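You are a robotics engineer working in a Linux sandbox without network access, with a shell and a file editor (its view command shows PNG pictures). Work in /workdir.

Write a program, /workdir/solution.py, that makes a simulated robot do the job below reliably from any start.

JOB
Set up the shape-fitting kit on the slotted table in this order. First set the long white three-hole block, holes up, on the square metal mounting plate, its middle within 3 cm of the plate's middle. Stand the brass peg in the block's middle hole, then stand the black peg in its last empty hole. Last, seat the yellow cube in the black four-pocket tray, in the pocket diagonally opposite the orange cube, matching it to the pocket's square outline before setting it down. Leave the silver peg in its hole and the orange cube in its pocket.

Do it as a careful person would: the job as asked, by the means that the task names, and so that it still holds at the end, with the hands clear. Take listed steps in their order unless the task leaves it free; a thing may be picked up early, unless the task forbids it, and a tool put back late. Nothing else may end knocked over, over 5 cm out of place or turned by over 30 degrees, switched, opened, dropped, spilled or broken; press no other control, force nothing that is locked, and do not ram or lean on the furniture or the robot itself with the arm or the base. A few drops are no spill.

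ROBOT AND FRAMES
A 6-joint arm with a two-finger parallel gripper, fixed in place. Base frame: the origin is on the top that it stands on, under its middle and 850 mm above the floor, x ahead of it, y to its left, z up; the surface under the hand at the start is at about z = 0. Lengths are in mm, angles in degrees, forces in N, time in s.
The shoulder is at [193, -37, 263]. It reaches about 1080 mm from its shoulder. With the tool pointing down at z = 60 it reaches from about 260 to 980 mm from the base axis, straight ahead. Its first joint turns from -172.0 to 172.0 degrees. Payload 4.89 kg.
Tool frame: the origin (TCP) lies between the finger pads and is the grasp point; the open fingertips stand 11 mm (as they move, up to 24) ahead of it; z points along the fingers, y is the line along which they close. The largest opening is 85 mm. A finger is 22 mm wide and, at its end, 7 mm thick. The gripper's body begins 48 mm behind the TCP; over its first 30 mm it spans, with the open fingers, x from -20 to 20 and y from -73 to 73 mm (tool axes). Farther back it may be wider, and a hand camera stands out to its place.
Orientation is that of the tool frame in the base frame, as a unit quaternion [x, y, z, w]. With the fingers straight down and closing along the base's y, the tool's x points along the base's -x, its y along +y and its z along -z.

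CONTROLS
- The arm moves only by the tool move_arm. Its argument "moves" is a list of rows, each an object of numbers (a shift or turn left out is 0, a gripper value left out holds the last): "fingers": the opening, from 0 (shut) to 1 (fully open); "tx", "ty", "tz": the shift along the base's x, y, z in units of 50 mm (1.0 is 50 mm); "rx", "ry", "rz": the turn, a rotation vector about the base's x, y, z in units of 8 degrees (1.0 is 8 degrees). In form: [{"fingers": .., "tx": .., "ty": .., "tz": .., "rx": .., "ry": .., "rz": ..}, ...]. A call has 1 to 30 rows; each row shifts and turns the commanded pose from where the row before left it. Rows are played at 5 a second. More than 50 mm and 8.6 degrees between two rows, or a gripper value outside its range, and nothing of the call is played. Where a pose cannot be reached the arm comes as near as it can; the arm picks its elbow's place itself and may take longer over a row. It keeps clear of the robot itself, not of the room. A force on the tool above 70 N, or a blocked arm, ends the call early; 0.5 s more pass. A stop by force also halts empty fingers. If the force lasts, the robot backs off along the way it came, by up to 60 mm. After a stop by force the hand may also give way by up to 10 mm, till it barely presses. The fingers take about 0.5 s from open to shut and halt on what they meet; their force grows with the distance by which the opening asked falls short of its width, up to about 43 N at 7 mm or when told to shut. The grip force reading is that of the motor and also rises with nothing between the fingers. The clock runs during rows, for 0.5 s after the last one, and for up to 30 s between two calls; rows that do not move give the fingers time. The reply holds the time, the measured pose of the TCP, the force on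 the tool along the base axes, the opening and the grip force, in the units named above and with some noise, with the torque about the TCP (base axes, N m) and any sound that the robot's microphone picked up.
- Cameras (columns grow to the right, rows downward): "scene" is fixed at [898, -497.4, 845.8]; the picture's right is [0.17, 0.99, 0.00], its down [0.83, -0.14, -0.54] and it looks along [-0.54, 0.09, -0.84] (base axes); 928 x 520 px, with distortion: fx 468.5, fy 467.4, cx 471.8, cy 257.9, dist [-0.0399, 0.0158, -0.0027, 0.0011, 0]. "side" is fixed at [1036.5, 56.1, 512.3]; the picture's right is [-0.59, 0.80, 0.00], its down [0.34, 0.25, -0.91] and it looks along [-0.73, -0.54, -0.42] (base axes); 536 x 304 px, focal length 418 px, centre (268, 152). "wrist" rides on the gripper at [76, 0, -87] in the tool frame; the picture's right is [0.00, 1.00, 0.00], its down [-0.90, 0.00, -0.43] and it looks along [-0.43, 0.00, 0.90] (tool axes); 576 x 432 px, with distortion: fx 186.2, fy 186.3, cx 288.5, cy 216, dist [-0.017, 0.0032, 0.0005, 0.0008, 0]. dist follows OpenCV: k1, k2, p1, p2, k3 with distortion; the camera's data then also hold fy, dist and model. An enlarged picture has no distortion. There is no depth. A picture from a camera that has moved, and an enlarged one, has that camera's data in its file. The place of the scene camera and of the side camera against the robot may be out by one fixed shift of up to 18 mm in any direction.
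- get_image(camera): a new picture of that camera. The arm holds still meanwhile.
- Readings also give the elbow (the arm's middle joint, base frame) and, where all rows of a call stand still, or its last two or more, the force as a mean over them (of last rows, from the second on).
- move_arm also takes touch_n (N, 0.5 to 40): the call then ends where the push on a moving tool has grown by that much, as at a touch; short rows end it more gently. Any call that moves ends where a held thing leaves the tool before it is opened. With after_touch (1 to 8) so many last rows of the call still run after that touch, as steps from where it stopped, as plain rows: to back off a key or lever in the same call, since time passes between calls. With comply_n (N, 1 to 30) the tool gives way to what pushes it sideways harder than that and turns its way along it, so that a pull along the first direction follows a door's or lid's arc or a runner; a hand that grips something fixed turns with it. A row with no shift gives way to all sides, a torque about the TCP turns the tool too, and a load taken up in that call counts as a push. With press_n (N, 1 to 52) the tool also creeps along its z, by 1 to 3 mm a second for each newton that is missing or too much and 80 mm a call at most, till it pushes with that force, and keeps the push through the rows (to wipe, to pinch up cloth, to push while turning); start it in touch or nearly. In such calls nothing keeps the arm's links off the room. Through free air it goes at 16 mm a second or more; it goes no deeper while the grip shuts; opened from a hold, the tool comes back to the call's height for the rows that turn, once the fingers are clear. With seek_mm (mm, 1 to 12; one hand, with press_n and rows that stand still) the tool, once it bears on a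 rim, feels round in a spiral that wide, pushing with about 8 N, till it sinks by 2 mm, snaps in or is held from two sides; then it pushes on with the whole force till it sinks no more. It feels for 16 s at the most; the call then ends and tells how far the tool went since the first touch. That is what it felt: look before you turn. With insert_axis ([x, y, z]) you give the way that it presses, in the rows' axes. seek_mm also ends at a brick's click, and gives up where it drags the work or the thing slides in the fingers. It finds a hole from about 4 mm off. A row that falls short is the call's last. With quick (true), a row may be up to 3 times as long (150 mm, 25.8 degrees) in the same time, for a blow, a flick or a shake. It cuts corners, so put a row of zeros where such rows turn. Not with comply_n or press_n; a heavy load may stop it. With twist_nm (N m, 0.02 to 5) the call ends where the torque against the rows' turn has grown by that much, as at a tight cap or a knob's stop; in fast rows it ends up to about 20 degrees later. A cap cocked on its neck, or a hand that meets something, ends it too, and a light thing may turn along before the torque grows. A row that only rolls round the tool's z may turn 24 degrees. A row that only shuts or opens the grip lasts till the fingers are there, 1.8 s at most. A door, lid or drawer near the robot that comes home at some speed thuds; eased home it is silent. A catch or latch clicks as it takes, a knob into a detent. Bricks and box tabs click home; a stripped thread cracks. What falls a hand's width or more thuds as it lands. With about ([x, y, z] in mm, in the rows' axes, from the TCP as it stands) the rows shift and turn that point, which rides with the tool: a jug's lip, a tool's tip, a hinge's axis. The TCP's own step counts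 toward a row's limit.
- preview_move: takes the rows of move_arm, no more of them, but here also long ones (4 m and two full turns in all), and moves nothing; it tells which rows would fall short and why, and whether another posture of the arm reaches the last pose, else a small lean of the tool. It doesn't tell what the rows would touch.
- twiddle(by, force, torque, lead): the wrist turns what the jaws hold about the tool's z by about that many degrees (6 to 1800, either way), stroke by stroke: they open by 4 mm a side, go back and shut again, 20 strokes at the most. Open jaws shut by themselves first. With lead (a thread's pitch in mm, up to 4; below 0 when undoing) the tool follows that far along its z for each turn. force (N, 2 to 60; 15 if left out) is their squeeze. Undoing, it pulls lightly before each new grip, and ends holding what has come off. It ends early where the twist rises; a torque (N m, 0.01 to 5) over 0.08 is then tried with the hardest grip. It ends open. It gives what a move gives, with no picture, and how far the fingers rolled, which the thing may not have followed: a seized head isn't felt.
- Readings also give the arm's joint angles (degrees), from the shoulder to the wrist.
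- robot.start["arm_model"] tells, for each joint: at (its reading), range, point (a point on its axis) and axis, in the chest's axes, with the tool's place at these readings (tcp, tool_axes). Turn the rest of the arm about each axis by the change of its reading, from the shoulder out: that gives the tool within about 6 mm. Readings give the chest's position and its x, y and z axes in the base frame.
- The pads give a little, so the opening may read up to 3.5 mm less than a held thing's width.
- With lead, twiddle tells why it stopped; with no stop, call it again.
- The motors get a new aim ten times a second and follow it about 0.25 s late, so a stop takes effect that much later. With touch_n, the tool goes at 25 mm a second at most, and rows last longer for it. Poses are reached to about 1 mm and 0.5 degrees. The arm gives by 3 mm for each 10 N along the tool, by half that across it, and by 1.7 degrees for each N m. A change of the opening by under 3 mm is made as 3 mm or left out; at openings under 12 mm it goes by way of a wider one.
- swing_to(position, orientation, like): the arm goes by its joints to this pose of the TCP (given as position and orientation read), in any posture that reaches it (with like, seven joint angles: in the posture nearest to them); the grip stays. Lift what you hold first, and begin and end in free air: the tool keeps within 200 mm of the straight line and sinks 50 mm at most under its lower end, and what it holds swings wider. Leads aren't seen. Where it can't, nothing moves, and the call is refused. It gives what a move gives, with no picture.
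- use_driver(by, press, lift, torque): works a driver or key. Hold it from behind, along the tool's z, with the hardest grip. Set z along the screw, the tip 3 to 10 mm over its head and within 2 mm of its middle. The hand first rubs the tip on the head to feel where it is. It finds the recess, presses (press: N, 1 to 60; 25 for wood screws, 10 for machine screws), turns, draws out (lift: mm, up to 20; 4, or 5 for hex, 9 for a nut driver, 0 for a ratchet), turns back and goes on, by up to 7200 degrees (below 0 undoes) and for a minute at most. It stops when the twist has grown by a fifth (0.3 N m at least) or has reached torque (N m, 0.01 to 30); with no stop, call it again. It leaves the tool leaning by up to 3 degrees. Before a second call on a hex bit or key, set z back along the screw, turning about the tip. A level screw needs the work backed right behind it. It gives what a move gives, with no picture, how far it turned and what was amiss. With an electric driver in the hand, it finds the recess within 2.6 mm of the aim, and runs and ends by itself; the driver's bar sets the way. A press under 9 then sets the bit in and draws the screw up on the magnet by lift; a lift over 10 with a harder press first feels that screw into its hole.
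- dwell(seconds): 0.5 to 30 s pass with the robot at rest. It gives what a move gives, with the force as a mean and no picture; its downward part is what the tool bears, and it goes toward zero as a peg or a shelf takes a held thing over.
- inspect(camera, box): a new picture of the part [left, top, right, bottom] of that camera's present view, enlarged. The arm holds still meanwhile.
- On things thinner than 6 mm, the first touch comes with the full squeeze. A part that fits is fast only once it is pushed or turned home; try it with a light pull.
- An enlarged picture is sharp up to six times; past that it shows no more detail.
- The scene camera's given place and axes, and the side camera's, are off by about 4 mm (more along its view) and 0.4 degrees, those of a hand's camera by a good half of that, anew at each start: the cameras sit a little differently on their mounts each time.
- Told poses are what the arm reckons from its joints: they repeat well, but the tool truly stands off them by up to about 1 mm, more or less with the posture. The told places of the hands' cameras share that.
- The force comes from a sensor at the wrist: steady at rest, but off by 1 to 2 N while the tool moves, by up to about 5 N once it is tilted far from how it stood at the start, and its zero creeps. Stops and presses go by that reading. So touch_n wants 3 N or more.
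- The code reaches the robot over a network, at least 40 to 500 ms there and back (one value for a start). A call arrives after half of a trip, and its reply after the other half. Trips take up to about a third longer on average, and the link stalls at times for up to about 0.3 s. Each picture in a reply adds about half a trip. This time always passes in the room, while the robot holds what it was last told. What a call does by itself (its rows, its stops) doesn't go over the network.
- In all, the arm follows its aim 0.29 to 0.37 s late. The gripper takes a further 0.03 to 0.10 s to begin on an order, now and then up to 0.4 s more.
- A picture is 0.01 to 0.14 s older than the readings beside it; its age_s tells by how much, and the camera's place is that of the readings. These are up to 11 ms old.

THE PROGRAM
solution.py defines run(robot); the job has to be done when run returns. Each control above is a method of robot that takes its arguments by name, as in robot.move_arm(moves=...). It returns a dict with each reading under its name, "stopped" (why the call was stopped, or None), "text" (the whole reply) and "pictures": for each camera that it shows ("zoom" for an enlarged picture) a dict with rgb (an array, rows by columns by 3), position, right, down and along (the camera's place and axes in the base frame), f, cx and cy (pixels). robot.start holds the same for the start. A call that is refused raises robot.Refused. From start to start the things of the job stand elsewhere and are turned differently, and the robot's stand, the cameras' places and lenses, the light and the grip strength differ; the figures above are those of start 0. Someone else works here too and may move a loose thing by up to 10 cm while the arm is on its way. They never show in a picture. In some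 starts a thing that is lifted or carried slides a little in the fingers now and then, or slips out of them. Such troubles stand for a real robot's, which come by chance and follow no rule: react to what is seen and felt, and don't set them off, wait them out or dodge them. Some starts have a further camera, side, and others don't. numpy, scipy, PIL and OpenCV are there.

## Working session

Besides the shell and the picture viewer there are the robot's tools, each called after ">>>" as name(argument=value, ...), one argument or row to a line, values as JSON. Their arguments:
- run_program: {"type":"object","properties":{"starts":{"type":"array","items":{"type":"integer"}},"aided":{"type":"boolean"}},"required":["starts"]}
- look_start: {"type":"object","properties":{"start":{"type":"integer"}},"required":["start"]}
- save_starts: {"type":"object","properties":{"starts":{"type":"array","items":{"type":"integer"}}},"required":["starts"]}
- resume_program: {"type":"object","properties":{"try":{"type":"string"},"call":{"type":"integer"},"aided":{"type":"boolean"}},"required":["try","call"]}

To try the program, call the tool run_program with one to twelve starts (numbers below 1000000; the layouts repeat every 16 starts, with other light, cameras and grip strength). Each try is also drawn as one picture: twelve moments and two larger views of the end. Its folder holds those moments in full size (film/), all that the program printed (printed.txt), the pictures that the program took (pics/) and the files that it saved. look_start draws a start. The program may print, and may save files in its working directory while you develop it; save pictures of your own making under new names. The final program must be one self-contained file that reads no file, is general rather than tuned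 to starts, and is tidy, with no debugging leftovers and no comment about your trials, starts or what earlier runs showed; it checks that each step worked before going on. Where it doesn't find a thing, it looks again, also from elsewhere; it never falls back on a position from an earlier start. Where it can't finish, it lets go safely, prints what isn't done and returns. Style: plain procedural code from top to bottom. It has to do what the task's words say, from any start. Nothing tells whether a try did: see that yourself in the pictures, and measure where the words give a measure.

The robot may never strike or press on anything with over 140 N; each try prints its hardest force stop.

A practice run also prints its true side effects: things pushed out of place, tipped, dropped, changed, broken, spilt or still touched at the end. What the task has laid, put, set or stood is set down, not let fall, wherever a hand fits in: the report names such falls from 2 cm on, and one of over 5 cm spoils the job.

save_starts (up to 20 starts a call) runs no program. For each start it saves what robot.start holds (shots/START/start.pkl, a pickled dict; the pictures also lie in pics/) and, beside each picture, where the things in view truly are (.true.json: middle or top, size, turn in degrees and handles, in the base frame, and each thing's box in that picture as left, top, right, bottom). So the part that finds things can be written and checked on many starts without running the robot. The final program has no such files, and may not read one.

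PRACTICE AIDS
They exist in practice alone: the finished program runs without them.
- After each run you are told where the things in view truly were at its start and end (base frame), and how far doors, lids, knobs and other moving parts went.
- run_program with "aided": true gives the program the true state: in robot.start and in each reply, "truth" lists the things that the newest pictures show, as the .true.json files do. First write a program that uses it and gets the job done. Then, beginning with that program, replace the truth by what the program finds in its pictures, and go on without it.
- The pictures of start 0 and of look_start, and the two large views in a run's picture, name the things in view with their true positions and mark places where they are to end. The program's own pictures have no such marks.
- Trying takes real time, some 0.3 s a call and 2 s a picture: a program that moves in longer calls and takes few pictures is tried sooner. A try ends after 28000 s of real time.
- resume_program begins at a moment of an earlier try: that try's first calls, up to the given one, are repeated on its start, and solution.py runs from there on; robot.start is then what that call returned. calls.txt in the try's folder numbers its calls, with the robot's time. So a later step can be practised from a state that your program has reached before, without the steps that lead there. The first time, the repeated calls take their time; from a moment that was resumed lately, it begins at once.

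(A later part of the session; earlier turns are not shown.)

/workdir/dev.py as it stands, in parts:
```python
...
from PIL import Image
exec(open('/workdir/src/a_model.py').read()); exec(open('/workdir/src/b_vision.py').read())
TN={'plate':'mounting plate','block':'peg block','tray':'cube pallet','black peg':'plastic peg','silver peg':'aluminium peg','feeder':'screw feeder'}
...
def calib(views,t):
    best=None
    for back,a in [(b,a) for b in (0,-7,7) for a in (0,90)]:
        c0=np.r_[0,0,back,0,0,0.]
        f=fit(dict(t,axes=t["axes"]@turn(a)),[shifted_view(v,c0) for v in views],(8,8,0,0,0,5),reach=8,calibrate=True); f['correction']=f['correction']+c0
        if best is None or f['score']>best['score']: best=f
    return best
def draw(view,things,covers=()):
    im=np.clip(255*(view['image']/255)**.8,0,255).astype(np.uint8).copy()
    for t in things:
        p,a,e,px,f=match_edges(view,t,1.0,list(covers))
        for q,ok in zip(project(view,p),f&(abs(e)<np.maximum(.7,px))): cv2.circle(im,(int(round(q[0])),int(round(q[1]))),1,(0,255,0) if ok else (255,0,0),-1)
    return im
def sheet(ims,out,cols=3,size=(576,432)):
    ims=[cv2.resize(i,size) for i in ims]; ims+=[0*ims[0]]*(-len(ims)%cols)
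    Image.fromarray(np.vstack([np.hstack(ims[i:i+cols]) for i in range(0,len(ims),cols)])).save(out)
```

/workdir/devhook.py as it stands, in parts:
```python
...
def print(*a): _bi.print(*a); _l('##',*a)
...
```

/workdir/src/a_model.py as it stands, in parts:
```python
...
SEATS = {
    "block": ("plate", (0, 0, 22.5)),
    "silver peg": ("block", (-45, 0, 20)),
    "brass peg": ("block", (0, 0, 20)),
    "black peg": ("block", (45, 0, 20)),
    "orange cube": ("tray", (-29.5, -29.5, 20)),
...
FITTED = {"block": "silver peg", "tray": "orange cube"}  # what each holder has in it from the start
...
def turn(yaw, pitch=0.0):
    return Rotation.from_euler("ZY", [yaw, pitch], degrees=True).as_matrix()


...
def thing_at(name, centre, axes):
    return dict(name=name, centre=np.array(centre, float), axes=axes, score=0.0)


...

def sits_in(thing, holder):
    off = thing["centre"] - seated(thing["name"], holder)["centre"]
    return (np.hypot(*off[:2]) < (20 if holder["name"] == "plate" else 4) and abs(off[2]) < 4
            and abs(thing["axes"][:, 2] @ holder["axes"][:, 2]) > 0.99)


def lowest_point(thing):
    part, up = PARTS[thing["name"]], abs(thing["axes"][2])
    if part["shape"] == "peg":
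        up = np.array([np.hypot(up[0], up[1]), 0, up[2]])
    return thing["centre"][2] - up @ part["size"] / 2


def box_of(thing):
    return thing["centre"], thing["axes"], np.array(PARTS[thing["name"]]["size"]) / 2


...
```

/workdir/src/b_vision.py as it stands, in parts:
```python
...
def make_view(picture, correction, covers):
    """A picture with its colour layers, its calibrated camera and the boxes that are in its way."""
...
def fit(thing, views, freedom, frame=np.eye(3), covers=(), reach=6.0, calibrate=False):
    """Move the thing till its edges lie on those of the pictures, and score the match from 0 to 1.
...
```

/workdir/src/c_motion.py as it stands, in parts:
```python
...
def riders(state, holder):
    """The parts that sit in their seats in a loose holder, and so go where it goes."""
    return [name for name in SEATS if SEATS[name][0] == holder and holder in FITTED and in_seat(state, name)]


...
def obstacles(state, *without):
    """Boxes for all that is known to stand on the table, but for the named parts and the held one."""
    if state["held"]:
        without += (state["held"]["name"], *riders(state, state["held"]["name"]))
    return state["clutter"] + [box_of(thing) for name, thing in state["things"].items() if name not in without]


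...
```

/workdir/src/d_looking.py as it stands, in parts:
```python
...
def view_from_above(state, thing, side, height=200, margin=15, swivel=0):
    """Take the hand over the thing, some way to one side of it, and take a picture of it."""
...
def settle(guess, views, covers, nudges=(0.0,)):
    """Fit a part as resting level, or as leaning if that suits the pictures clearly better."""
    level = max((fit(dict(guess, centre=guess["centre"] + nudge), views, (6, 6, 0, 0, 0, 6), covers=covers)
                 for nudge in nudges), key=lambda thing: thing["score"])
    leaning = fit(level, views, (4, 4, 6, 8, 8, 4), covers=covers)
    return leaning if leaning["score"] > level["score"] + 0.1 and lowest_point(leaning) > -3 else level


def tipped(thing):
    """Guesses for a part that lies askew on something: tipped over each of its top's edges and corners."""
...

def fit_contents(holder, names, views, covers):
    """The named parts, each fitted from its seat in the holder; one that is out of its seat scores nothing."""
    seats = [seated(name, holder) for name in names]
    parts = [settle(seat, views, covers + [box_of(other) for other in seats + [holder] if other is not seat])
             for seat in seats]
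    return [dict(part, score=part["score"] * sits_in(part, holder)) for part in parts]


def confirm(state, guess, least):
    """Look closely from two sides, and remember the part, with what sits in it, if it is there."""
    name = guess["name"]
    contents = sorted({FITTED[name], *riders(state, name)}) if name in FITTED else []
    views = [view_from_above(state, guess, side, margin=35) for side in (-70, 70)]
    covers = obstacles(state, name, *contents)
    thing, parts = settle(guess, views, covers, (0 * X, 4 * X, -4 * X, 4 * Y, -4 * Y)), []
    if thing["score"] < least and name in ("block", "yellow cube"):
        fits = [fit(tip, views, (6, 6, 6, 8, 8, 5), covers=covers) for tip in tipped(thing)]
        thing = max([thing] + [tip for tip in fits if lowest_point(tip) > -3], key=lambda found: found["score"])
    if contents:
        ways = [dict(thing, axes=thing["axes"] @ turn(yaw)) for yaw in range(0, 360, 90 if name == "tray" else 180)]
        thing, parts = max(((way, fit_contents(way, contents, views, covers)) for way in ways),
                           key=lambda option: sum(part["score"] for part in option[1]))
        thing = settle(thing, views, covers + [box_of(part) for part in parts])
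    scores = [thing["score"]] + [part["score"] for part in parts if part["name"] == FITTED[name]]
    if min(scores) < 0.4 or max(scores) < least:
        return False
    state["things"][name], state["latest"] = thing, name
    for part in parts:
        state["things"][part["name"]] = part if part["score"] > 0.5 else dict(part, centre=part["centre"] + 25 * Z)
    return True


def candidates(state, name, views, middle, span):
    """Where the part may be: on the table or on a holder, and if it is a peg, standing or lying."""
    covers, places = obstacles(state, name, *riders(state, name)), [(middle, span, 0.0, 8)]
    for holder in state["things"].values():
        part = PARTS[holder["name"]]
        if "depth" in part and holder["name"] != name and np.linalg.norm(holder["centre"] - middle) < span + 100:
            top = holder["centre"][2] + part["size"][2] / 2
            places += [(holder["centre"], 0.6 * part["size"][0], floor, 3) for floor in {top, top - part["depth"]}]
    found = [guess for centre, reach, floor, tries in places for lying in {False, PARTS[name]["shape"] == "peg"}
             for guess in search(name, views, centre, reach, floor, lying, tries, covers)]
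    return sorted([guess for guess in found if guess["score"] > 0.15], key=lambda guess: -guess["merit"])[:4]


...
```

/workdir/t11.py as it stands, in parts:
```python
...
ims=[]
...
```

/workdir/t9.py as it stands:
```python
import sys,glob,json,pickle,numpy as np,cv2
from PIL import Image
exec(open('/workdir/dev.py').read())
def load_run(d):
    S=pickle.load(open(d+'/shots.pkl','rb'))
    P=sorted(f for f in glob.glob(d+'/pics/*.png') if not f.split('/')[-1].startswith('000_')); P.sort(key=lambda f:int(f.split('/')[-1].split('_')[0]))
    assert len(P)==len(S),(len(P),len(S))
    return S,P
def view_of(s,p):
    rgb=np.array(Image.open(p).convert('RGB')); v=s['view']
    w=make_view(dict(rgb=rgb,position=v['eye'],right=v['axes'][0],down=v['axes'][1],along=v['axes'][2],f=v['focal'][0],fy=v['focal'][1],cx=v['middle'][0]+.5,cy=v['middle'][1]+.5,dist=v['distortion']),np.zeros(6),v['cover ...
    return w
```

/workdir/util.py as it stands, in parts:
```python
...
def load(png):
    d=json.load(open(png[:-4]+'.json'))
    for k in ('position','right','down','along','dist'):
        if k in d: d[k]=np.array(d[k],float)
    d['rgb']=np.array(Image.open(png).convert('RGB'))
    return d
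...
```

>>> run_program(
  starts=[100,101,102,103,104,105,106,107,108,109,110,111],
  aided=false,
)

```text
start 100: the program ran to its end; ended at 1020 s after 526 calls; force stops 0; side effects: none; picture: runs/014_start100/film.png
truly, at the start (base frame, mm): peg block middle [541.0, -150.0, 15.0], turned 0.0 degrees; mounting plate top [348.0, -215.0, 15.0], turned 0.0 degrees; brass peg middle [700.0, -325.0, 30.0], turned 0.0 degrees; peg block's middle hole top [541.0, -150.0, 5.0], turned 0.0 degrees; plastic peg middle [758.0, -439.0, 30.0], turned -18.0 degrees; peg block's right hole top [586.0, -150.0, 5.0], turned 0.0 degrees; yellow cube middle [77.0, -714.0, 25.0], turned 23.0 degrees; pallet's back right pocket top [379.0, -516.0, 4.0], turned 0.0 degrees; aluminium peg middle [496.0, -150.0, 35.0], turned 0.0 degrees
truly, at the end (base frame, mm): peg block middle [350.0, -215.0, 30.0], turned 0.0 degrees; mounting plate top [348.0, -215.0, 15.0], turned 0.0 degrees; brass peg middle [350.0, -214.0, 50.0], turned 150.0 degrees; peg block's middle hole top [350.0, -215.0, 20.0], turned 0.0 degrees; plastic peg middle [395.0, -215.0, 50.0], turned -152.0 degrees; peg block's right hole top [395.0, -214.0, 20.0], turned 0.0 degrees; yellow cube middle [379.0, -516.0, 29.0], turned 0.0 degrees; pallet's back right pocket top [380.0, -516.0, 4.0], turned 0.0 degrees
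truly, parts that move: feeder power switch turns from -12 (shut) to 12 (open) degrees: -12 at the start, -12 to -12 on the way, -12 at the end; hopper lid turns from 0 (shut) to 110 (open) degrees: -0 at the start, -0 to -0 on the way, -0 at the end; emergency stop button slides from 0 (shut) to 5 (open) mm: 0 at the start, 0 to 0 on the way, 0 at the end; pendant power button slides from 0 (shut) to 2 (open) mm: -0 at the start, -0 to -0 on the way, -0 at the end; upper table drawer slides from 0 (shut) to 360 (open) mm: 0 at the start, 0 to 0 on the way, 0 at the end
The block is in place.
Trouble: the brass peg slipped out of the fingers.
The brass peg was put down, to be taken afresh.
Trouble: the brass peg slipped out of the fingers.
The brass peg was put down, to be taken afresh.
The brass peg is in place.
The black peg is in place.
Trouble: the tray was not found.
Trouble: the tray was not found.
Trouble: the tray was not found.
Not done: yellow cube.

start 101: the program ran to its end; ended at 383 s after 180 calls; force stops 0; side effects: none; picture: runs/014_start101/film.png
truly, at the start (base frame, mm): peg block middle [351.0, -475.0, 15.0], turned 90.0 degrees; mounting plate top [215.0, -552.0, 15.0], turned 90.0 degrees; brass peg middle [325.0, -200.0, 30.0], turned 90.0 degrees; peg block's middle hole top [351.0, -475.0, 5.0], turned 90.0 degrees; plastic peg middle [440.0, -357.0, 30.0], turned 164.0 degrees; peg block's right hole top [351.0, -430.0, 5.0], turned 90.0 degrees; yellow cube middle [439.0, -765.0, 25.0], turned -58.0 degrees; pallet's back right pocket top [516.0, -521.0, 4.0], turned 90.0 degrees; aluminium peg middle [351.0, -520.0, 35.0], turned 90.0 degrees
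truly, at the end (base frame, mm): peg block middle [216.0, -552.0, 30.0], turned 90.0 degrees; mounting plate top [215.0, -552.0, 15.0], turned 90.0 degrees; brass peg middle [217.0, -553.0, 50.0], turned 60.0 degrees; peg block's middle hole top [216.0, -552.0, 20.0], turned 90.0 degrees; plastic peg middle [216.0, -507.0, 50.0], turned 134.0 degrees; peg block's right hole top [216.0, -507.0, 20.0], turned 90.0 degrees; yellow cube middle [516.0, -520.0, 29.0], turned -90.0 degrees; pallet's back right pocket top [516.0, -520.0, 4.0], turned 90.0 degrees; aluminium peg middle [216.0, -597.0, 50.0], turned 90.0 degrees; cube pallet middle [545.0, -550.0, 9.0], turned 90.0 degrees; red cube middle [202.0, -824.0, 25.0], turned 68.0 degrees; orange cube middle [575.0, -580.0, 29.0], turned 90.0 degrees
truly, parts that move: feeder power switch turns from -12 (shut) to 12 (open) degrees: -12 at the start, -12 to -12 on the way, -12 at the end; hopper lid turns from 0 (shut) to 110 (open) degrees: -0 at the start, -0 to -0 on the way, -0 at the end
The block is in place.
The brass peg is in place.
The black peg is in place.
The yellow cube is in place.
The kit is set up.

start 102: the program ran to its end; ended at 367 s after 176 calls; force stops 0; side effects: none; picture: runs/014_start102/film.png
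truly, at the start (base frame, mm): peg block middle [552.0, -229.0, 15.0], turned 0.0 degrees; mounting plate top [248.0, -215.0, 15.0], turned 0.0 degrees; brass peg middle [600.0, -325.0, 30.0], turned 0.0 degrees; peg block's middle hole top [552.0, -229.0, 5.0], turned 0.0 degrees; plastic peg middle [399.0, -454.0, 30.0], turned 62.0 degrees; peg block's right hole top [597.0, -229.0, 5.0], turned 0.0 degrees; yellow cube middle [199.0, -684.0, 25.0], turned -101.0 degrees; pallet's back right pocket top [279.0, -516.0, 4.0], turned 0.0 degrees; aluminium peg middle [507.0, -229.0, 35.0], turned 0.0 degrees
truly, at the end (base frame, mm): peg block middle [249.0, -214.0, 30.0], turned 0.0 degrees; mounting plate top [248.0, -215.0, 15.0], turned 0.0 degrees; brass peg middle [250.0, -214.0, 50.0], turned -135.0 degrees; peg block's middle hole top [249.0, -214.0, 20.0], turned 0.0 degrees; plastic peg middle [294.0, -214.0, 50.0], turned -59.0 degrees; peg block's right hole top [294.0, -214.0, 20.0], turned 0.0 degrees; yellow cube middle [280.0, -516.0, 29.0], turned -90.0 degrees; pallet's back right pocket top [280.0, -516.0, 4.0], turned 0.0 degrees; aluminium peg middle [204.0, -213.0, 50.0], turned 0.0 degrees; red cube middle [-24.0, -202.0, 25.0], turned -22.0 degrees
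truly, parts that move: feeder power switch turns from -12 (shut) to 12 (open) degrees: -12 at the start, -12 to -12 on the way, -12 at the end; hopper lid turns from 0 (shut) to 110 (open) degrees: -0 at the start, -0 to -0 on the way, -0 at the end; emergency stop button slides from 0 (shut) to 5 (open) mm: 0 at the start, 0 to 0 on the way, 0 at the end; pendant power button slides from 0 (shut) to 2 (open) mm: -0 at the start, -0 to -0 on the way, -0 at the end
The block is in place.
The brass peg is in place.
The black peg is in place.
The yellow cube is in place.
The kit is set up.

start 103: the program ran to its end; ended at 339 s after 182 calls; force stops 0; side effects: none; picture: runs/014_start103/film.png
truly, at the start (base frame, mm): peg block middle [378.0, -403.0, 15.0], turned 90.0 degrees; mounting plate top [215.0, -551.0, 15.0], turned 90.0 degrees; brass peg middle [325.0, -200.0, 30.0], turned 90.0 degrees; peg block's middle hole top [378.0, -403.0, 5.0], turned 90.0 degrees; plastic peg middle [450.0, -116.0, 30.0], turned -156.0 degrees; peg block's right hole top [378.0, -358.0, 5.0], turned 90.0 degrees; yellow cube middle [761.0, -715.0, 25.0], turned 124.0 degrees; pallet's back right pocket top [516.0, -520.0, 4.0], turned 90.0 degrees; hopper lid middle [653.0, -171.0, 148.0], turned to -0.0 degrees (shut 0.0, open 110.0); socket screw middle [645.0, -147.0, 104.0], turned 125.0 degrees; feeder power switch middle [571.0, -191.0, 115.0], turned to -12.0 degrees (shut -12.0, open 12.0); socket screw middle [610.0, -176.0, 104.0], turned 173.0 degrees; socket screw middle [654.0, -201.0, 104.0], turned 95.0 degrees; feeder cord middle [555.0, -70.0, 14.0]; feeder plug middle [702.0, -60.0, 29.0], turned 90.0 degrees; screw feeder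 middle [670.0, -171.0, 75.0], turned 90.0 degrees
truly, at the end (base frame, mm): peg block middle [216.0, -552.0, 30.0], turned 90.0 degrees; mounting plate top [215.0, -551.0, 15.0], turned 90.0 degrees; brass peg middle [216.0, -552.0, 50.0], turned 60.0 degrees; peg block's middle hole top [216.0, -552.0, 20.0], turned 90.0 degrees; plastic peg middle [216.0, -508.0, 50.0], turned 145.0 degrees; peg block's right hole top [216.0, -507.0, 20.0], turned 90.0 degrees; yellow cube middle [516.0, -520.0, 29.0], turned 90.0 degrees; pallet's back right pocket top [516.0, -520.0, 4.0], turned 90.0 degrees; aluminium peg middle [216.0, -597.0, 50.0], turned 90.0 degrees; red cube middle [202.0, -824.0, 25.0], turned 68.0 degrees; cube pallet middle [545.0, -550.0, 9.0], turned 90.0 degrees; orange cube middle [575.0, -579.0, 29.0], turned 90.0 degrees
truly, parts that move: hopper lid turns from 0 (shut) to 110 (open) degrees: -0 at the start, -0 to -0 on the way, -0 at the end; feeder power switch turns from -12 (shut) to 12 (open) degrees: -12 at the start, -12 to -12 on the way, -12 at the end; upper table drawer slides from 0 (shut) to 360 (open) mm: 0 at the start, 0 to 0 on the way, 0 at the end; emergency stop button slides from 0 (shut) to 5 (open) mm: 0 at the start, 0 to 0 on the way, 0 at the end
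The block is in place.
The brass peg is in place.
The black peg is in place.
The yellow cube is in place.
The kit is set up.

start 104: the program ran to its end; ended at 436 s after 245 calls; force stops 0; side effects: none; picture: runs/014_start104/film.png
truly, at the start (base frame, mm): peg block middle [337.0, -231.0, 15.0], turned 90.0 degrees; mounting plate top [165.0, -552.0, 15.0], turned 90.0 degrees; brass peg middle [275.0, -200.0, 30.0], turned 90.0 degrees; peg block's middle hole top [337.0, -231.0, 5.0], turned 90.0 degrees; plastic peg middle [597.0, -476.0, 30.0], turned 131.0 degrees; peg block's right hole top [337.0, -186.0, 5.0], turned 90.0 degrees; yellow cube middle [625.0, -584.0, 25.0], turned 102.0 degrees; pallet's back right pocket top [466.0, -521.0, 4.0], turned 90.0 degrees; feeder power switch middle [521.0, -192.0, 115.0], turned to -12.0 degrees (shut -12.0, open 12.0); socket screw middle [560.0, -176.0, 104.0], turned 173.0 degrees; hopper lid middle [603.0, -172.0, 148.0], turned to -0.0 degrees (shut 0.0, open 110.0); aluminium peg middle [337.0, -276.0, 35.0], turned 90.0 degrees; socket screw middle [604.0, -201.0, 104.0], turned 95.0 degrees; socket screw middle [595.0, -147.0, 104.0], turned 125.0 degrees; screw feeder middle [620.0, -172.0, 75.0], turned 90.0 degrees; feeder cord middle [505.0, -70.0, 14.0]
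truly, at the end (base frame, mm): peg block middle [166.0, -553.0, 30.0], turned 90.0 degrees; mounting plate top [165.0, -552.0, 15.0], turned 90.0 degrees; brass peg middle [167.0, -553.0, 50.0], turned 74.0 degrees; peg block's middle hole top [166.0, -553.0, 20.0], turned 90.0 degrees; plastic peg middle [165.0, -509.0, 50.0], turned -82.0 degrees; peg block's right hole top [166.0, -508.0, 20.0], turned 90.0 degrees; yellow cube middle [465.0, -521.0, 29.0], turned 90.0 degrees; pallet's back right pocket top [466.0, -521.0, 4.0], turned 90.0 degrees; aluminium peg middle [166.0, -598.0, 50.0], turned 89.0 degrees; red cube middle [152.0, -824.0, 25.0], turned 68.0 degrees; cube pallet middle [495.0, -550.0, 9.0], turned 90.0 degrees; orange cube middle [525.0, -580.0, 29.0], turned 90.0 degrees
truly, parts that move: feeder power switch turns from -12 (shut) to 12 (open) degrees: -12 at the start, -12 to -12 on the way, -12 at the end; hopper lid turns from 0 (shut) to 110 (open) degrees: -0 at the start, -0 to -0 on the way, -0 at the end; emergency stop button slides from 0 (shut) to 5 (open) mm: 0 at the start, 0 to 0 on the way, 0 at the end
The block is in place.
The brass peg is in place.
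Trouble: the black peg slipped out of the fingers.
The black peg was put down, to be taken afresh.
The black peg is in place.
The yellow cube is in place.
The kit is set up.

start 105: the program ran to its end; ended at 361 s after 185 calls; force stops 0; side effects: none; picture: runs/014_start105/film.png
truly, at the start (base frame, mm): peg block middle [463.0, -171.0, 15.0], turned 0.0 degrees; mounting plate top [248.0, -215.0, 15.0], turned 0.0 degrees; brass peg middle [600.0, -325.0, 30.0], turned 0.0 degrees; peg block's middle hole top [463.0, -171.0, 5.0], turned 0.0 degrees; plastic peg middle [653.0, -459.0, 30.0], turned 74.0 degrees; peg block's right hole top [508.0, -171.0, 5.0], turned 0.0 degrees; yellow cube middle [68.0, -861.0, 25.0], turned -138.0 degrees; pallet's back right pocket top [279.0, -516.0, 4.0], turned 0.0 degrees; orange cube middle [220.0, -575.0, 29.0], turned 0.0 degrees; cube pallet middle [250.0, -545.0, 9.0], turned 0.0 degrees; aluminium peg middle [418.0, -171.0, 35.0], turned 0.0 degrees; blue cube middle [-49.0, -575.0, 25.0], turned 3.0 degrees
truly, at the end (base frame, mm): peg block middle [248.0, -215.0, 30.0], turned 0.0 degrees; mounting plate top [248.0, -215.0, 15.0], turned 0.0 degrees; brass peg middle [248.0, -215.0, 50.0], turned -135.0 degrees; peg block's middle hole top [248.0, -215.0, 20.0], turned 0.0 degrees; plastic peg middle [293.0, -216.0, 50.0], turned -60.0 degrees; peg block's right hole top [293.0, -215.0, 20.0], turned 0.0 degrees; yellow cube middle [280.0, -516.0, 29.0], turned -90.0 degrees; pallet's back right pocket top [280.0, -516.0, 4.0], turned 0.0 degrees; aluminium peg middle [203.0, -216.0, 50.0], turned 0.0 degrees; red cube middle [-24.0, -202.0, 25.0], turned -22.0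 degrees
truly, parts that move: feeder power switch turns from -12 (shut) to 12 (open) degrees: -12 at the start, -12 to -12 on the way, -12 at the end; hopper lid turns from 0 (shut) to 110 (open) degrees: -0 at the start, -0 to -0 on the way, -0 at the end; emergency stop button slides from 0 (shut) to 5 (open) mm: 0 at the start, 0 to 0 on the way, 0 at the end; pendant power button slides from 0 (shut) to 2 (open) mm: -0 at the start, -0 to -0 on the way, -0 at the end; upper table drawer slides from 0 (shut) to 360 (open) mm: 0 at the start, 0 to 0 on the way, 0 at the end
The block is in place.
The brass peg is in place.
The black peg is in place.
The yellow cube is in place.
The kit is set up.

start 106: the program ran to its end; ended at 397 s after 205 calls; force stops 0; side effects: none; picture: runs/014_start106/film.png
truly, at the start (base frame, mm): peg block middle [804.0, 171.0, 15.0], turned 45.0 degrees; mounting plate top [398.0, 95.0, 15.0], turned 45.0 degrees; brass peg middle [725.0, 265.0, 30.0], turned 45.0 degrees; peg block's middle hole top [804.0, 171.0, 5.0], turned 45.0 degrees; plastic peg middle [958.0, -107.0, 30.0], turned -1.0 degrees; peg block's right hole top [836.0, 202.0, 5.0], turned 45.0 degrees; yellow cube middle [518.0, -562.0, 25.0], turned 6.0 degrees; pallet's back right pocket top [633.0, -96.0, 4.0], turned 45.0 degrees; aluminium peg middle [772.0, 139.0, 35.0], turned 45.0 degrees; cube pallet middle [633.0, -138.0, 9.0], turned 45.0 degrees; orange cube middle [633.0, -180.0, 29.0], turned 45.0 degrees; red cube middle [196.0, -89.0, 25.0], turned 23.0 degrees; feeder power switch middle [904.0, 98.0, 115.0], turned to -12.0 degrees (shut -12.0, open 12.0)
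truly, at the end (base frame, mm): peg block middle [398.0, 95.0, 30.0], turned 45.0 degrees; mounting plate top [398.0, 95.0, 15.0], turned 45.0 degrees; brass peg middle [398.0, 95.0, 50.0], turned -109.0 degrees; peg block's middle hole top [398.0, 95.0, 20.0], turned 45.0 degrees; plastic peg middle [431.0, 126.0, 50.0], turned -76.0 degrees; peg block's right hole top [430.0, 127.0, 20.0], turned 45.0 degrees; yellow cube middle [633.0, -97.0, 29.0], turned 45.0 degrees; pallet's back right pocket top [633.0, -96.0, 4.0], turned 45.0 degrees; aluminium peg middle [366.0, 63.0, 50.0], turned 45.0 degrees; red cube middle [196.0, -89.0, 25.0], turned 23.0 degrees
truly, parts that move: feeder power switch turns from -12 (shut) to 12 (open) degrees: -12 at the start, -12 to -12 on the way, -12 at the end; hopper lid turns from 0 (shut) to 110 (open) degrees: -0 at the start, -0 to -0 on the way, -0 at the end; pendant power button slides from 0 (shut) to 2 (open) mm: -0 at the start, -0 to -0 on the way, -0 at the end; emergency stop button slides from 0 (shut) to 5 (open) mm: 0 at the start, 0 to 0 on the way, 0 at the end; upper table drawer slides from 0 (shut) to 360 (open) mm: 0 at the start, 0 to 0 on the way, 0 at the end
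The block is in place.
Trouble: the brass peg slipped out of the fingers.
The brass peg is in place.
The black peg is in place.
The yellow cube is in place.
The kit is set up.

start 107: the program ran to its end; ended at 327 s after 178 calls; force stops 0; side effects: none; picture: runs/014_start107/film.png
truly, at the start (base frame, mm): peg block middle [229.0, -272.0, 15.0], turned 90.0 degrees; mounting plate top [215.0, -551.0, 15.0], turned 90.0 degrees; brass peg middle [325.0, -200.0, 30.0], turned 90.0 degrees; peg block's middle hole top [229.0, -272.0, 5.0], turned 90.0 degrees; plastic peg middle [308.0, -326.0, 30.0], turned 179.0 degrees; peg block's right hole top [229.0, -227.0, 5.0], turned 90.0 degrees; yellow cube middle [604.0, -753.0, 25.0], turned 93.0 degrees; pallet's back right pocket top [516.0, -520.0, 4.0], turned 90.0 degrees; hopper lid middle [653.0, -171.0, 148.0], turned to -0.0 degrees (shut 0.0, open 110.0); feeder power switch middle [571.0, -191.0, 115.0], turned to -12.0 degrees (shut -12.0, open 12.0); socket screw middle [645.0, -147.0, 104.0], turned 125.0 degrees; socket screw middle [654.0, -201.0, 104.0], turned 95.0 degrees; screw feeder middle [670.0, -171.0, 75.0], turned 90.0 degrees; feeder cord middle [555.0, -70.0, 14.0]; feeder plug middle [702.0, -60.0, 29.0], turned 90.0 degrees
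truly, at the end (base frame, mm): peg block middle [214.0, -551.0, 30.0], turned 90.0 degrees; mounting plate top [215.0, -551.0, 15.0], turned 90.0 degrees; brass peg middle [214.0, -550.0, 50.0], turned 61.0 degrees; peg block's middle hole top [214.0, -551.0, 20.0], turned 90.0 degrees; plastic peg middle [214.0, -506.0, 50.0], turned 167.0 degrees; peg block's right hole top [214.0, -506.0, 20.0], turned 90.0 degrees; yellow cube middle [516.0, -520.0, 29.0], turned 91.0 degrees; pallet's back right pocket top [516.0, -520.0, 4.0], turned 90.0 degrees; aluminium peg middle [214.0, -596.0, 50.0], turned 90.0 degrees; cube pallet middle [545.0, -550.0, 9.0], turned 90.0 degrees; red cube middle [202.0, -824.0, 25.0], turned 68.0 degrees; orange cube middle [575.0, -579.0, 29.0], turned 90.0 degrees
truly, parts that move: hopper lid turns from 0 (shut) to 110 (open) degrees: -0 at the start, -0 to -0 on the way, -0 at the end; feeder power switch turns from -12 (shut) to 12 (open) degrees: -12 at the start, -12 to -12 on the way, -12 at the end; pendant power button slides from 0 (shut) to 2 (open) mm: -0 at the start, -0 to -0 on the way, -0 at the end; emergency stop button slides from 0 (shut) to 5 (open) mm: 0 at the start, 0 to 0 on the way, 0 at the end
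The block is in place.
The brass peg is in place.
The black peg is in place.
The yellow cube is in place.
The kit is set up.

start 108: the program ran to its end; ended at 355 s after 185 calls; force stops 0; side effects: none; picture: runs/014_start108/film.png
truly, at the start (base frame, mm): peg block middle [558.0, -348.0, 15.0], turned 0.0 degrees; mounting plate top [348.0, -215.0, 15.0], turned 0.0 degrees; brass peg middle [700.0, -325.0, 30.0], turned 0.0 degrees; peg block's middle hole top [558.0, -348.0, 5.0], turned 0.0 degrees; plastic peg middle [485.0, -597.0, 30.0], turned -159.0 degrees; peg block's right hole top [603.0, -348.0, 5.0], turned 0.0 degrees; yellow cube middle [62.0, -663.0, 25.0], turned 75.0 degrees; pallet's back right pocket top [379.0, -516.0, 4.0], turned 0.0 degrees; aluminium peg middle [513.0, -348.0, 35.0], turned 0.0 degrees
truly, at the end (base frame, mm): peg block middle [348.0, -215.0, 30.0], turned 0.0 degrees; mounting plate top [348.0, -215.0, 15.0], turned 0.0 degrees; brass peg middle [348.0, -215.0, 50.0], turned -135.0 degrees; peg block's middle hole top [348.0, -215.0, 20.0], turned 0.0 degrees; plastic peg middle [393.0, -215.0, 50.0], turned 82.0 degrees; peg block's right hole top [393.0, -215.0, 20.0], turned 0.0 degrees; yellow cube middle [379.0, -515.0, 29.0], turned 90.0 degrees; pallet's back right pocket top [379.0, -516.0, 4.0], turned 0.0 degrees; aluminium peg middle [303.0, -215.0, 50.0], turned 0.0 degrees; red cube middle [76.0, -202.0, 25.0], turned -22.0 degrees
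truly, parts that move: feeder power switch turns from -12 (shut) to 12 (open) degrees: -12 at the start, -12 to -12 on the way, -12 at the end; hopper lid turns from 0 (shut) to 110 (open) degrees: -0 at the start, -0 to -0 on the way, -0 at the end; emergency stop button slides from 0 (shut) to 5 (open) mm: 0 at the start, 0 to 0 on the way, 0 at the end; pendant power button slides from 0 (shut) to 2 (open) mm: -0 at the start, -0 to -0 on the way, -0 at the end
The block is in place.
The brass peg is in place.
The black peg is in place.
The yellow cube is in place.
The kit is set up.

start 109: the program ran to its end; ended at 421 s after 242 calls; force stops 0; side effects: none; picture: runs/014_start109/film.png
truly, at the start (base frame, mm): peg block middle [433.0, -145.0, 15.0], turned 90.0 degrees; mounting plate top [215.0, -502.0, 15.0], turned 90.0 degrees; brass peg middle [325.0, -150.0, 30.0], turned 90.0 degrees; peg block's middle hole top [433.0, -145.0, 5.0], turned 90.0 degrees; plastic peg middle [497.0, -175.0, 30.0], turned -127.0 degrees; peg block's right hole top [433.0, -100.0, 5.0], turned 90.0 degrees; yellow cube middle [710.0, -570.0, 25.0], turned -135.0 degrees; pallet's back right pocket top [516.0, -471.0, 4.0], turned 90.0 degrees; feeder power switch middle [571.0, -142.0, 115.0], turned to -12.0 degrees (shut -12.0, open 12.0); aluminium peg middle [433.0, -190.0, 35.0], turned 90.0 degrees; cube pallet middle [545.0, -500.0, 9.0], turned 90.0 degrees; orange cube middle [575.0, -530.0, 29.0], turned 90.0 degrees; hopper lid middle [653.0, -122.0, 148.0], turned to -0.0 degrees (shut 0.0, open 110.0); socket screw middle [645.0, -97.0, 104.0], turned 125.0 degrees; screw feeder middle [670.0, -122.0, 75.0], turned 90.0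 degrees; feeder cord middle [555.0, -20.0, 14.0]
truly, at the end (base frame, mm): peg block middle [216.0, -502.0, 30.0], turned 90.0 degrees; mounting plate top [215.0, -502.0, 15.0], turned 90.0 degrees; brass peg middle [216.0, -503.0, 50.0], turned 25.0 degrees; peg block's middle hole top [216.0, -502.0, 20.0], turned 90.0 degrees; plastic peg middle [216.0, -457.0, 50.0], turned 143.0 degrees; peg block's right hole top [216.0, -457.0, 20.0], turned 90.0 degrees; yellow cube middle [515.0, -470.0, 29.0], turned 180.0 degrees; pallet's back right pocket top [516.0, -471.0, 4.0], turned 90.0 degrees; aluminium peg middle [216.0, -547.0, 50.0], turned 90.0 degrees; cube pallet middle [545.0, -500.0, 9.0], turned 90.0 degrees; red cube middle [202.0, -774.0, 25.0], turned 68.0 degrees; orange cube middle [575.0, -530.0, 29.0], turned 90.0 degrees
truly, parts that move: feeder power switch turns from -12 (shut) to 12 (open) degrees: -12 at the start, -12 to -12 on the way, -12 at the end; hopper lid turns from 0 (shut) to 110 (open) degrees: -0 at the start, -0 to -0 on the way, -0 at the end; emergency stop button slides from 0 (shut) to 5 (open) mm: 0 at the start, 0 to 0 on the way, 0 at the end
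The block is in place.
Trouble: the brass peg slipped out of the fingers.
The brass peg was put down, to be taken afresh.
The brass peg is in place.
The black peg is in place.
The yellow cube is in place.
The kit is set up.

start 110: the program ran to its end; ended at 350 s after 189 calls; force stops 0; side effects: none; picture: runs/014_start110/film.png
truly, at the start (base frame, mm): peg block middle [350.0, -391.0, 15.0], turned 90.0 degrees; mounting plate top [215.0, -552.0, 15.0], turned 90.0 degrees; brass peg middle [325.0, -200.0, 30.0], turned 90.0 degrees; peg block's middle hole top [350.0, -391.0, 5.0], turned 90.0 degrees; plastic peg middle [508.0, -193.0, 30.0], turned -125.0 degrees; peg block's right hole top [350.0, -346.0, 5.0], turned 90.0 degrees; yellow cube middle [471.0, -650.0, 25.0], turned 90.0 degrees; pallet's back right pocket top [516.0, -521.0, 4.0], turned 90.0 degrees; aluminium peg middle [350.0, -436.0, 35.0], turned 90.0 degrees; feeder power switch middle [571.0, -192.0, 115.0], turned to -12.0 degrees (shut -12.0, open 12.0)
truly, at the end (base frame, mm): peg block middle [215.0, -552.0, 30.0], turned 90.0 degrees; mounting plate top [215.0, -552.0, 15.0], turned 90.0 degrees; brass peg middle [214.0, -552.0, 50.0], turned 61.0 degrees; peg block's middle hole top [215.0, -552.0, 20.0], turned 90.0 degrees; plastic peg middle [215.0, -508.0, 50.0], turned 145.0 degrees; peg block's right hole top [215.0, -507.0, 20.0], turned 90.0 degrees; yellow cube middle [516.0, -521.0, 29.0], turned 90.0 degrees; pallet's back right pocket top [516.0, -520.0, 4.0], turned 90.0 degrees; aluminium peg middle [215.0, -597.0, 50.0], turned 90.0 degrees; cube pallet middle [545.0, -550.0, 9.0], turned 90.0 degrees; red cube middle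 [202.0, -824.0, 25.0], turned 68.0 degrees; orange cube middle [575.0, -579.0, 29.0], turned 90.0 degrees
truly, parts that move: feeder power switch turns from -12 (shut) to 12 (open) degrees: -12 at the start, -12 to -12 on the way, -12 at the end; hopper lid turns from 0 (shut) to 110 (open) degrees: -0 at the start, -0 to -0 on the way, -0 at the end
The block is in place.
The brass peg is in place.
The black peg is in place.
The yellow cube is in place.
The kit is set up.

start 111: the program ran to its end; ended at 319 s after 184 calls; force stops 0; side effects: none; picture: runs/014_start111/film.png
truly, at the start (base frame, mm): peg block middle [383.0, -506.0, 15.0], turned 90.0 degrees; mounting plate top [215.0, -551.0, 15.0], turned 90.0 degrees; brass peg middle [325.0, -200.0, 30.0], turned 90.0 degrees; peg block's middle hole top [383.0, -506.0, 5.0], turned 90.0 degrees; plastic peg middle [494.0, -411.0, 30.0], turned -47.0 degrees; peg block's right hole top [383.0, -461.0, 5.0], turned 90.0 degrees; yellow cube middle [715.0, -573.0, 25.0], turned -80.0 degrees; pallet's back right pocket top [516.0, -520.0, 4.0], turned 90.0 degrees; feeder power switch middle [571.0, -191.0, 115.0], turned to -12.0 degrees (shut -12.0, open 12.0); aluminium peg middle [383.0, -551.0, 35.0], turned 90.0 degrees; hopper lid middle [653.0, -171.0, 148.0], turned to -0.0 degrees (shut 0.0, open 110.0); cube pallet middle [545.0, -550.0, 9.0], turned 90.0 degrees; feeder cord middle [555.0, -70.0, 14.0]; screw feeder middle [670.0, -171.0, 75.0], turned 90.0 degrees; orange cube middle [575.0, -579.0, 29.0], turned 90.0 degrees
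truly, at the end (base frame, mm): peg block middle [215.0, -551.0, 30.0], turned 90.0 degrees; mounting plate top [215.0, -551.0, 15.0], turned 90.0 degrees; brass peg middle [215.0, -551.0, 50.0], turned 60.0 degrees; peg block's middle hole top [215.0, -551.0, 20.0], turned 90.0 degrees; plastic peg middle [215.0, -506.0, 50.0], turned -78.0 degrees; peg block's right hole top [215.0, -506.0, 20.0], turned 90.0 degrees; yellow cube middle [516.0, -520.0, 29.0], turned -90.0 degrees; pallet's back right pocket top [516.0, -520.0, 4.0], turned 90.0 degrees; aluminium peg middle [215.0, -596.0, 50.0], turned 90.0 degrees; cube pallet middle [545.0, -550.0, 9.0], turned 90.0 degrees; red cube middle [202.0, -824.0, 25.0], turned 68.0 degrees; orange cube middle [575.0, -579.0, 29.0], turned 90.0 degrees
truly, parts that move: feeder power switch turns from -12 (shut) to 12 (open) degrees: -12 at the start, -12 to -12 on the way, -12 at the end; hopper lid turns from 0 (shut) to 110 (open) degrees: -0 at the start, -0 to -0 on the way, -0 at the end; pendant power button slides from 0 (shut) to 2 (open) mm: -0 at the start, -0 to -0 on the way, -0 at the end; emergency stop button slides from 0 (shut) to 5 (open) mm: 0 at the start, 0 to 0 on the way, 0 at the end
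The block is in place.
The brass peg is in place.
The black peg is in place.
The yellow cube is in place.
The kit is set up.
```

```bash
cd /workdir && ls runs/014_start100/pics/*.png | sed 's/.*\///' | tr '\n' ' ' | cut -c1-1800; echo; cat runs/014_start100/pics/$(ls runs/014_start100/pics | grep zoom.json | tail -1)
```

```text
000_scene.png 000_side.png 000_wrist.png 003_wrist.png 005_wrist.png 008_wrist.png 010_wrist.png 013_wrist.png 015_wrist.png 018_wrist.png 020_wrist.png 023_wrist.png 025_wrist.png 028_wrist.png 030_wrist.png 033_wrist.png 035_wrist.png 038_wrist.png 040_wrist.png 043_wrist.png 045_wrist.png 048_wrist.png 050_wrist.png 053_zoom.png 055_zoom.png 058_zoom.png 060_zoom.png 063_zoom.png 066_zoom.png 068_zoom.png 074_zoom.png 077_zoom.png 081_zoom.png 084_zoom.png 088_zoom.png 095_zoom.png 097_zoom.png 099_zoom.png 102_zoom.png 107_zoom.png 111_zoom.png 114_zoom.png 121_zoom.png 123_zoom.png 126_zoom.png 128_zoom.png 130_zoom.png 132_zoom.png 134_zoom.png 137_zoom.png 139_zoom.png 142_zoom.png 147_zoom.png 151_zoom.png 154_zoom.png 157_zoom.png 165_zoom.png 167_zoom.png 170_zoom.png 172_zoom.png 177_zoom.png 180_zoom.png 187_zoom.png 189_zoom.png 191_zoom.png 194_zoom.png 196_zoom.png 198_zoom.png 200_zoom.png 202_zoom.png 205_zoom.png 207_zoom.png 212_zoom.png 215_zoom.png 219_zoom.png 222_zoom.png 230_zoom.png 232_zoom.png 234_zoom.png 236_zoom.png 241_zoom.png 245_zoom.png 248_zoom.png 252_zoom.png 255_zoom.png 262_zoom.png 264_zoom.png 266_zoom.png 268_zoom.png 274_zoom.png 277_zoom.png 280_zoom.png 284_zoom.png 288_zoom.png 290_zoom.png 296_zoom.png 298_zoom.png 300_zoom.png 303_zoom.png 305_zoom.png 307_zoom.png 312_zoom.png 315_zoom.png 318_zoom.png 323_zoom.png 326_zoom.png 332_zoom.png 334_zoom.png 337_zoom.png 339_zoom.png 341_zoom.png 343_zoom.png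 345_zoom.png 347_zoom.png 349_wrist.png 351_wrist.png 353_wrist.png 355_wrist.png 357_wrist.png 360_wrist.png 362_wrist.png 364_wrist.png 366_wrist.png 368_wrist.png 370_wrist.png 372_wrist.png 374_wrist.png 376_wrist.png 378_wrist.png 380_wrist.png 383_wrist.png 385_wrist.png 387_wrist.png 389_wrist.png 391_wrist.png 39

{"position": [308.5, 238.7, 286.9], "right": [-0.5335, 0.8458, 0.0019], "down": [0.7635, 0.4807, 0.4314], "along": [0.364, 0.2315, -0.9022], "f": 377.4, "cx": 385.7, "cy": 371.6, "age_s": 0.049}
```

```bash
cd /workdir && cat > t23.py <<'E'
exec(open('/workdir/t9.py').read()); exec(open('/workdir/src/c_motion.py').read()); exec(open('/workdir/src/d_looking.py').read())
np.set_printoptions(precision=1,suppress=True,linewidth=200)
def pic(d,n,corr=np.zeros(6)):
    f=glob.glob('%s/pics/%03d_*.json'%(d,n))[0]; j=json.load(open(f)); j['rgb']=np.array(Image.open(f[:-4]+'png').convert('RGB'))
    return make_view(j,corr,[])
if __name__=='__main__':
    d='runs/014_start100'
    pl=calib([pic(d,n) for n in(53,55,58,60,63)],thing_at('plate',(348,-215,7.5),turn(0))); c=pl['correction']; print(pl['score'],c)
    tray=thing_at('tray',(350,-545,9),turn(0)); ims=[]
    for a,b,names in((266,268,['orange cube']),(274,277,['orange cube']),(312,315,['orange cube','yellow cube']),(323,326,['orange cube','yellow cube']),(332,334,['orange cube','yellow cube'])):
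        V_=[pic(d,n,c) for n in(a,b)]
        t=settle(tray,V_,[],(0*X,4*X,-4*X,4*Y,-4*Y)); P=fit_contents(t,names,V_,[]); t2=settle(t,V_,[box_of(p) for p in P])
        print(a,t['score'],t['centre'],[p['score'] for p in P],t2['score'],t2['centre'])
        ims+=[draw(v,[t2],[box_of(p) for p in P]) for v in V_]
    sheet(ims[:2]+ims[4:],'pics/f.png',4,(432,324))
E
OMP_NUM_THREADS=1 python t23.py
```

```text
0.805574912891986 [ 2.5 -0.6 -2.3  0.   0.   0. ]
266 0.0 [ 350. -545.    9.] [np.float64(0.0)] 0.0 [ 350. -545.    9.]
274 0.0 [ 350. -545.    9.] [np.float64(0.0)] 0.0 [ 350. -545.    9.]
312 0.0 [ 350. -545.    9.] [np.float64(0.0), np.float64(0.0)] 0.0 [ 350. -545.    9.]
323 0.33065333023291676 [ 351.1 -544.6    9. ] [np.float64(0.21173814219744216), np.float64(0.0)] 0.651416546791688 [ 351.1 -544.6    9. ]
332 0.2705041099997128 [ 351.5 -549.7    9. ] [np.float64(0.0), np.float64(0.0)] 0.4738372093023256 [ 351.4 -549.7    9. ]
```

View /workdir/pics/f.png

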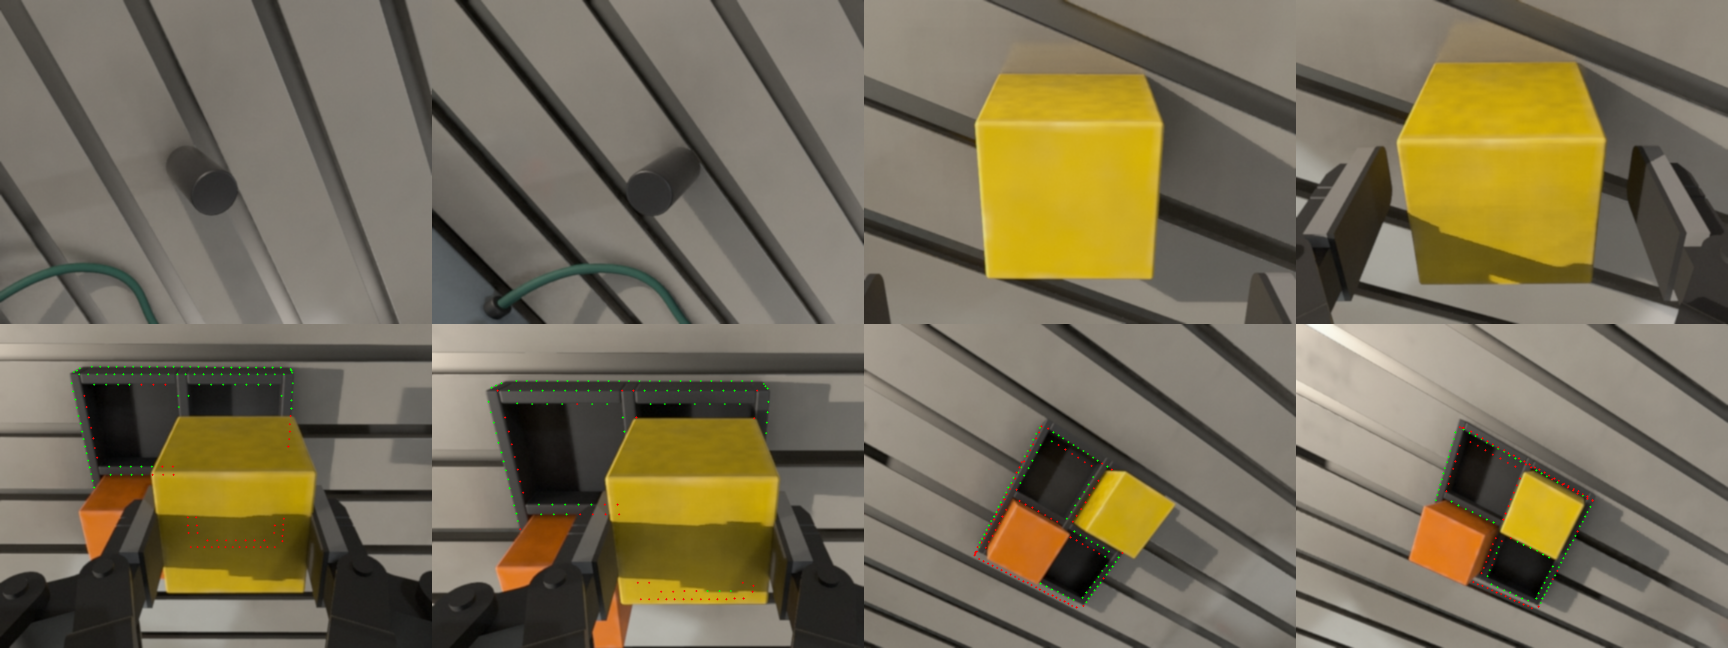

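```bash
cd /workdir && cp src/d_looking.py v3_looking.py && python - <<'E'
def edit(p,*pairs):
    s=open(p).read()
    for a,b in pairs:
        assert s.count(a)==1,(a,s.count(a)); s=s.replace(a,b)
    open(p,'w').write(s)
s=open('src/d_looking.py').read()
a=s.index('def fit_contents'); b=s.index('def candidates')
s=s[:a]+'''def fit_contents(holder, names, views, covers):
    """The named parts, each fitted from its seat in the holder."""
    seats = [seated(name, holder) for name in names]
    return [settle(seat, views, covers + [box_of(other) for other in seats + [holder] if other is not seat])
            for seat in seats]


def fit_filled(holder, names, views, covers):
    """The holder, turned the way that suits its contents, and these; one that is out of its seat scores nothing."""
    ways = [dict(holder, axes=holder["axes"] @ turn(yaw))
            for yaw in range(0, 360, 90 if holder["name"] == "tray" else 180)]
    holder, parts = max(((way, fit_contents(way, names, views, covers)) for way in ways),
                        key=lambda option: sum(part["score"] * sits_in(part, option[0], 9) for part in option[1]))
    guesses = [holder] + [dict(holder, centre=holder["centre"] + (part["centre"] - seat["centre"]) * (1, 1, 0))
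                          for part, seat in zip(parts, (seated(name, holder) for name in names))]
    holder = max((settle(guess, views, covers + [box_of(part) for part in parts]) for guess in guesses),
                 key=lambda thing: thing["score"])
    return holder, [dict(part, score=part["score"] * sits_in(part, holder))
                    for part in fit_contents(holder, names, views, covers)]


def confirm(state, guess, least):
    """Look closely from two sides, and remember the part, with what sits in it, if it is there."""
    name = guess["name"]
    contents = sorted({FITTED[name], *riders(state, name)}) if name in FITTED else []
    views = [view_from_above(state, guess, side, margin=35) for side in (-70, 70)]
    covers = obstacles(state, name, *contents)
    thing, parts = settle(guess, views, covers, (0 * X, 4 * X, -4 * X, 4 * Y, -4 * Y)), []
    if thing["score"] < least and name in ("block", "yellow cube"):
        fits = [fit(tip, views, (6, 6, 6, 8, 8, 5), covers=covers) for tip in tipped(thing)]
        thing = max([thing] + [tip for tip in fits if lowest_point(tip) > -3], key=lambda found: found["score"])
    if contents:
        thing, parts = fit_filled(thing, contents, views, covers)
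    scores = [thing["score"]] + [part["score"] for part in parts if part["name"] == FITTED[name]]
    if min(scores) < 0.4 or max(scores) < least:
        return False
    state["things"][name], state["latest"] = thing, name
    for part in parts:
        state["things"][part["name"]] = part if part["score"] > 0.5 else dict(part, centre=part["centre"] + 25 * Z)
    return True


'''+s[b:]
open('src/d_looking.py','w').write(s)
edit('src/a_model.py',('def sits_in(thing, holder):','def sits_in(thing, holder, play=4):'),
('(20 if holder["name"] == "plate" else 4) and abs(off[2]) < 4','(20 if holder["name"] == "plate" else play) and abs(off[2]) < play'))
E
cat > t24.py <<'E'
# replay the holder confirmations of logged runs, old against new
import re,sys
exec(open('/workdir/t23.py').read().split("if __name__")[0])
NEW=dict(globals()); OLD=dict(globals()); exec(open('/workdir/v3_looking.py').read(),OLD); exec(open('/workdir/src/d_looking.py').read(),NEW)
def go(G,things,V_,name):
    it=iter(V_); G['view_from_above']=lambda *a,**k:next(it)
    st=dict(things=dict(things),held=None,clutter=[]); ok=G['confirm'](st,things[name],0.65)
    return ok,st['things']
def show(ok,T,name,tr):
    C=[n for n in SEATS if SEATS[n][0]==name and n in T and sits_in(T[n],T[name])]
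    e=T[name]['centre']-tr[TN[name]]['c'] if tr and TN[name] in tr else T[name]['centre']
    return ok,round(T[name]['score'],2),e,[(n[:2],round(float(T[n]['score']),2)) for n in C]
if sys.argv[1]=='100':
    d='runs/014_start100'; c=calib([pic(d,n) for n in(53,55,58,60,63)],thing_at('plate',(348,-215,7.5),turn(0)))['correction']
    tray=thing_at('tray',(350,-545,9),turn(0)); T={'tray':tray,**{n:seated(n,tray) for n in('orange cube','yellow cube')}}
    for G in(OLD,NEW): print(*show(*go(G,T,[pic(d,n,c) for n in(332,334)],'tray'),'tray',None))
else:
  R=[]
  for d in sys.argv[1:]:
    S,P=load_run(d)
    for n,ok,name in re.findall(r'confirm #(\d+) (True|False) (\w+)',open(d+'/log.txt').read()):
        n=int(n); s=S[n-1]
        if ok!='True' or name not in('tray','block','silver','orange'): continue
        name={'silver':'block','orange':'tray'}.get(name,name)
        V_=[view_of(S[k],P[k]) for k in(n-2,n-1)]
        o,w=[show(*go(G,s['things'],V_,name),name,s['truth']) for G in(OLD,NEW)]
        R.append((name,w[1],np.hypot(*w[2][:2]),min([x[1] for x in w[3]] or [0])))
        if o[0]!=w[0] or abs(o[1]-w[1])>.08 or np.linalg.norm(o[2]-w[2])>1 or len(o[3])!=len(w[3]) or w[1]<.55 or R[-1][2]>2.5: print(d,n,name,*o,'|',*w)
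  for name in('tray','block'): print(name,np.percentile([r[1:] for r in R if r[0]==name],[0,10,50,90,100],axis=0).T.round(2).tolist())
E
export OMP_NUM_THREADS=1; python t24.py 100; (python t24.py runs/007* runs/008* runs/009_start1* runs/009_start9 > o1.txt 2>&1 &  python t24.py runs/009_start[23]* > o2.txt 2>&1; wait); cat o1.txt o2.txt
```

```text
False 0.0 [ 350. -545.    9.] [('or', 0.0), ('ye', 0.0)]
True 0.53 [ 351.4 -543.9    9. ] [('or', 0.67), ('ye', 0.9)]
runs/009_start17 38 block False 0.0 [ 10.6 -44.2   0. ] [('si', 0.0)] | False 0.0 [ 10.6 -44.2   0. ] [('si', 0.0)]
runs/009_start9 81 tray False 0.97 [ 0.1 -0.8 -0. ] [('or', 0.0), ('ye', 0.0)] | True 0.65 [-0.2 -0.3 -0. ] [('or', 0.76), ('ye', 0.99)]
tray [[0.65, 0.7, 0.78, 0.86, 0.9], [0.19, 0.31, 0.64, 1.3, 2.14], [0.76, 0.8, 0.86, 1.0, 1.0]]
block [[0.0, 0.85, 0.98, 0.99, 1.0], [0.1, 0.32, 0.58, 1.2, 45.44], [0.0, 0.65, 0.72, 0.77, 0.82]]
runs/009_start20 70 tray False 0.92 [ 0.9 -0.5 -0. ] [('or', 0.0), ('ye', 0.0)] | True 0.59 [ 0.3  0.  -0. ] [('or', 0.77), ('ye', 0.91)]
runs/009_start28 70 tray False 0.93 [-0.4  0.9 -0. ] [('or', 0.0), ('ye', 0.0)] | True 0.62 [-0.4  1.2 -0. ] [('or', 0.83), ('ye', 0.98)]
tray [[0.59, 0.68, 0.78, 0.87, 0.89], [0.13, 0.23, 1.1, 1.65, 2.06], [0.77, 0.8, 0.84, 0.94, 0.99]]
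block [[0.84, 0.88, 0.95, 0.98, 0.99], [0.11, 0.36, 0.76, 1.75, 2.01], [0.6, 0.66, 0.73, 0.78, 0.81]]
```

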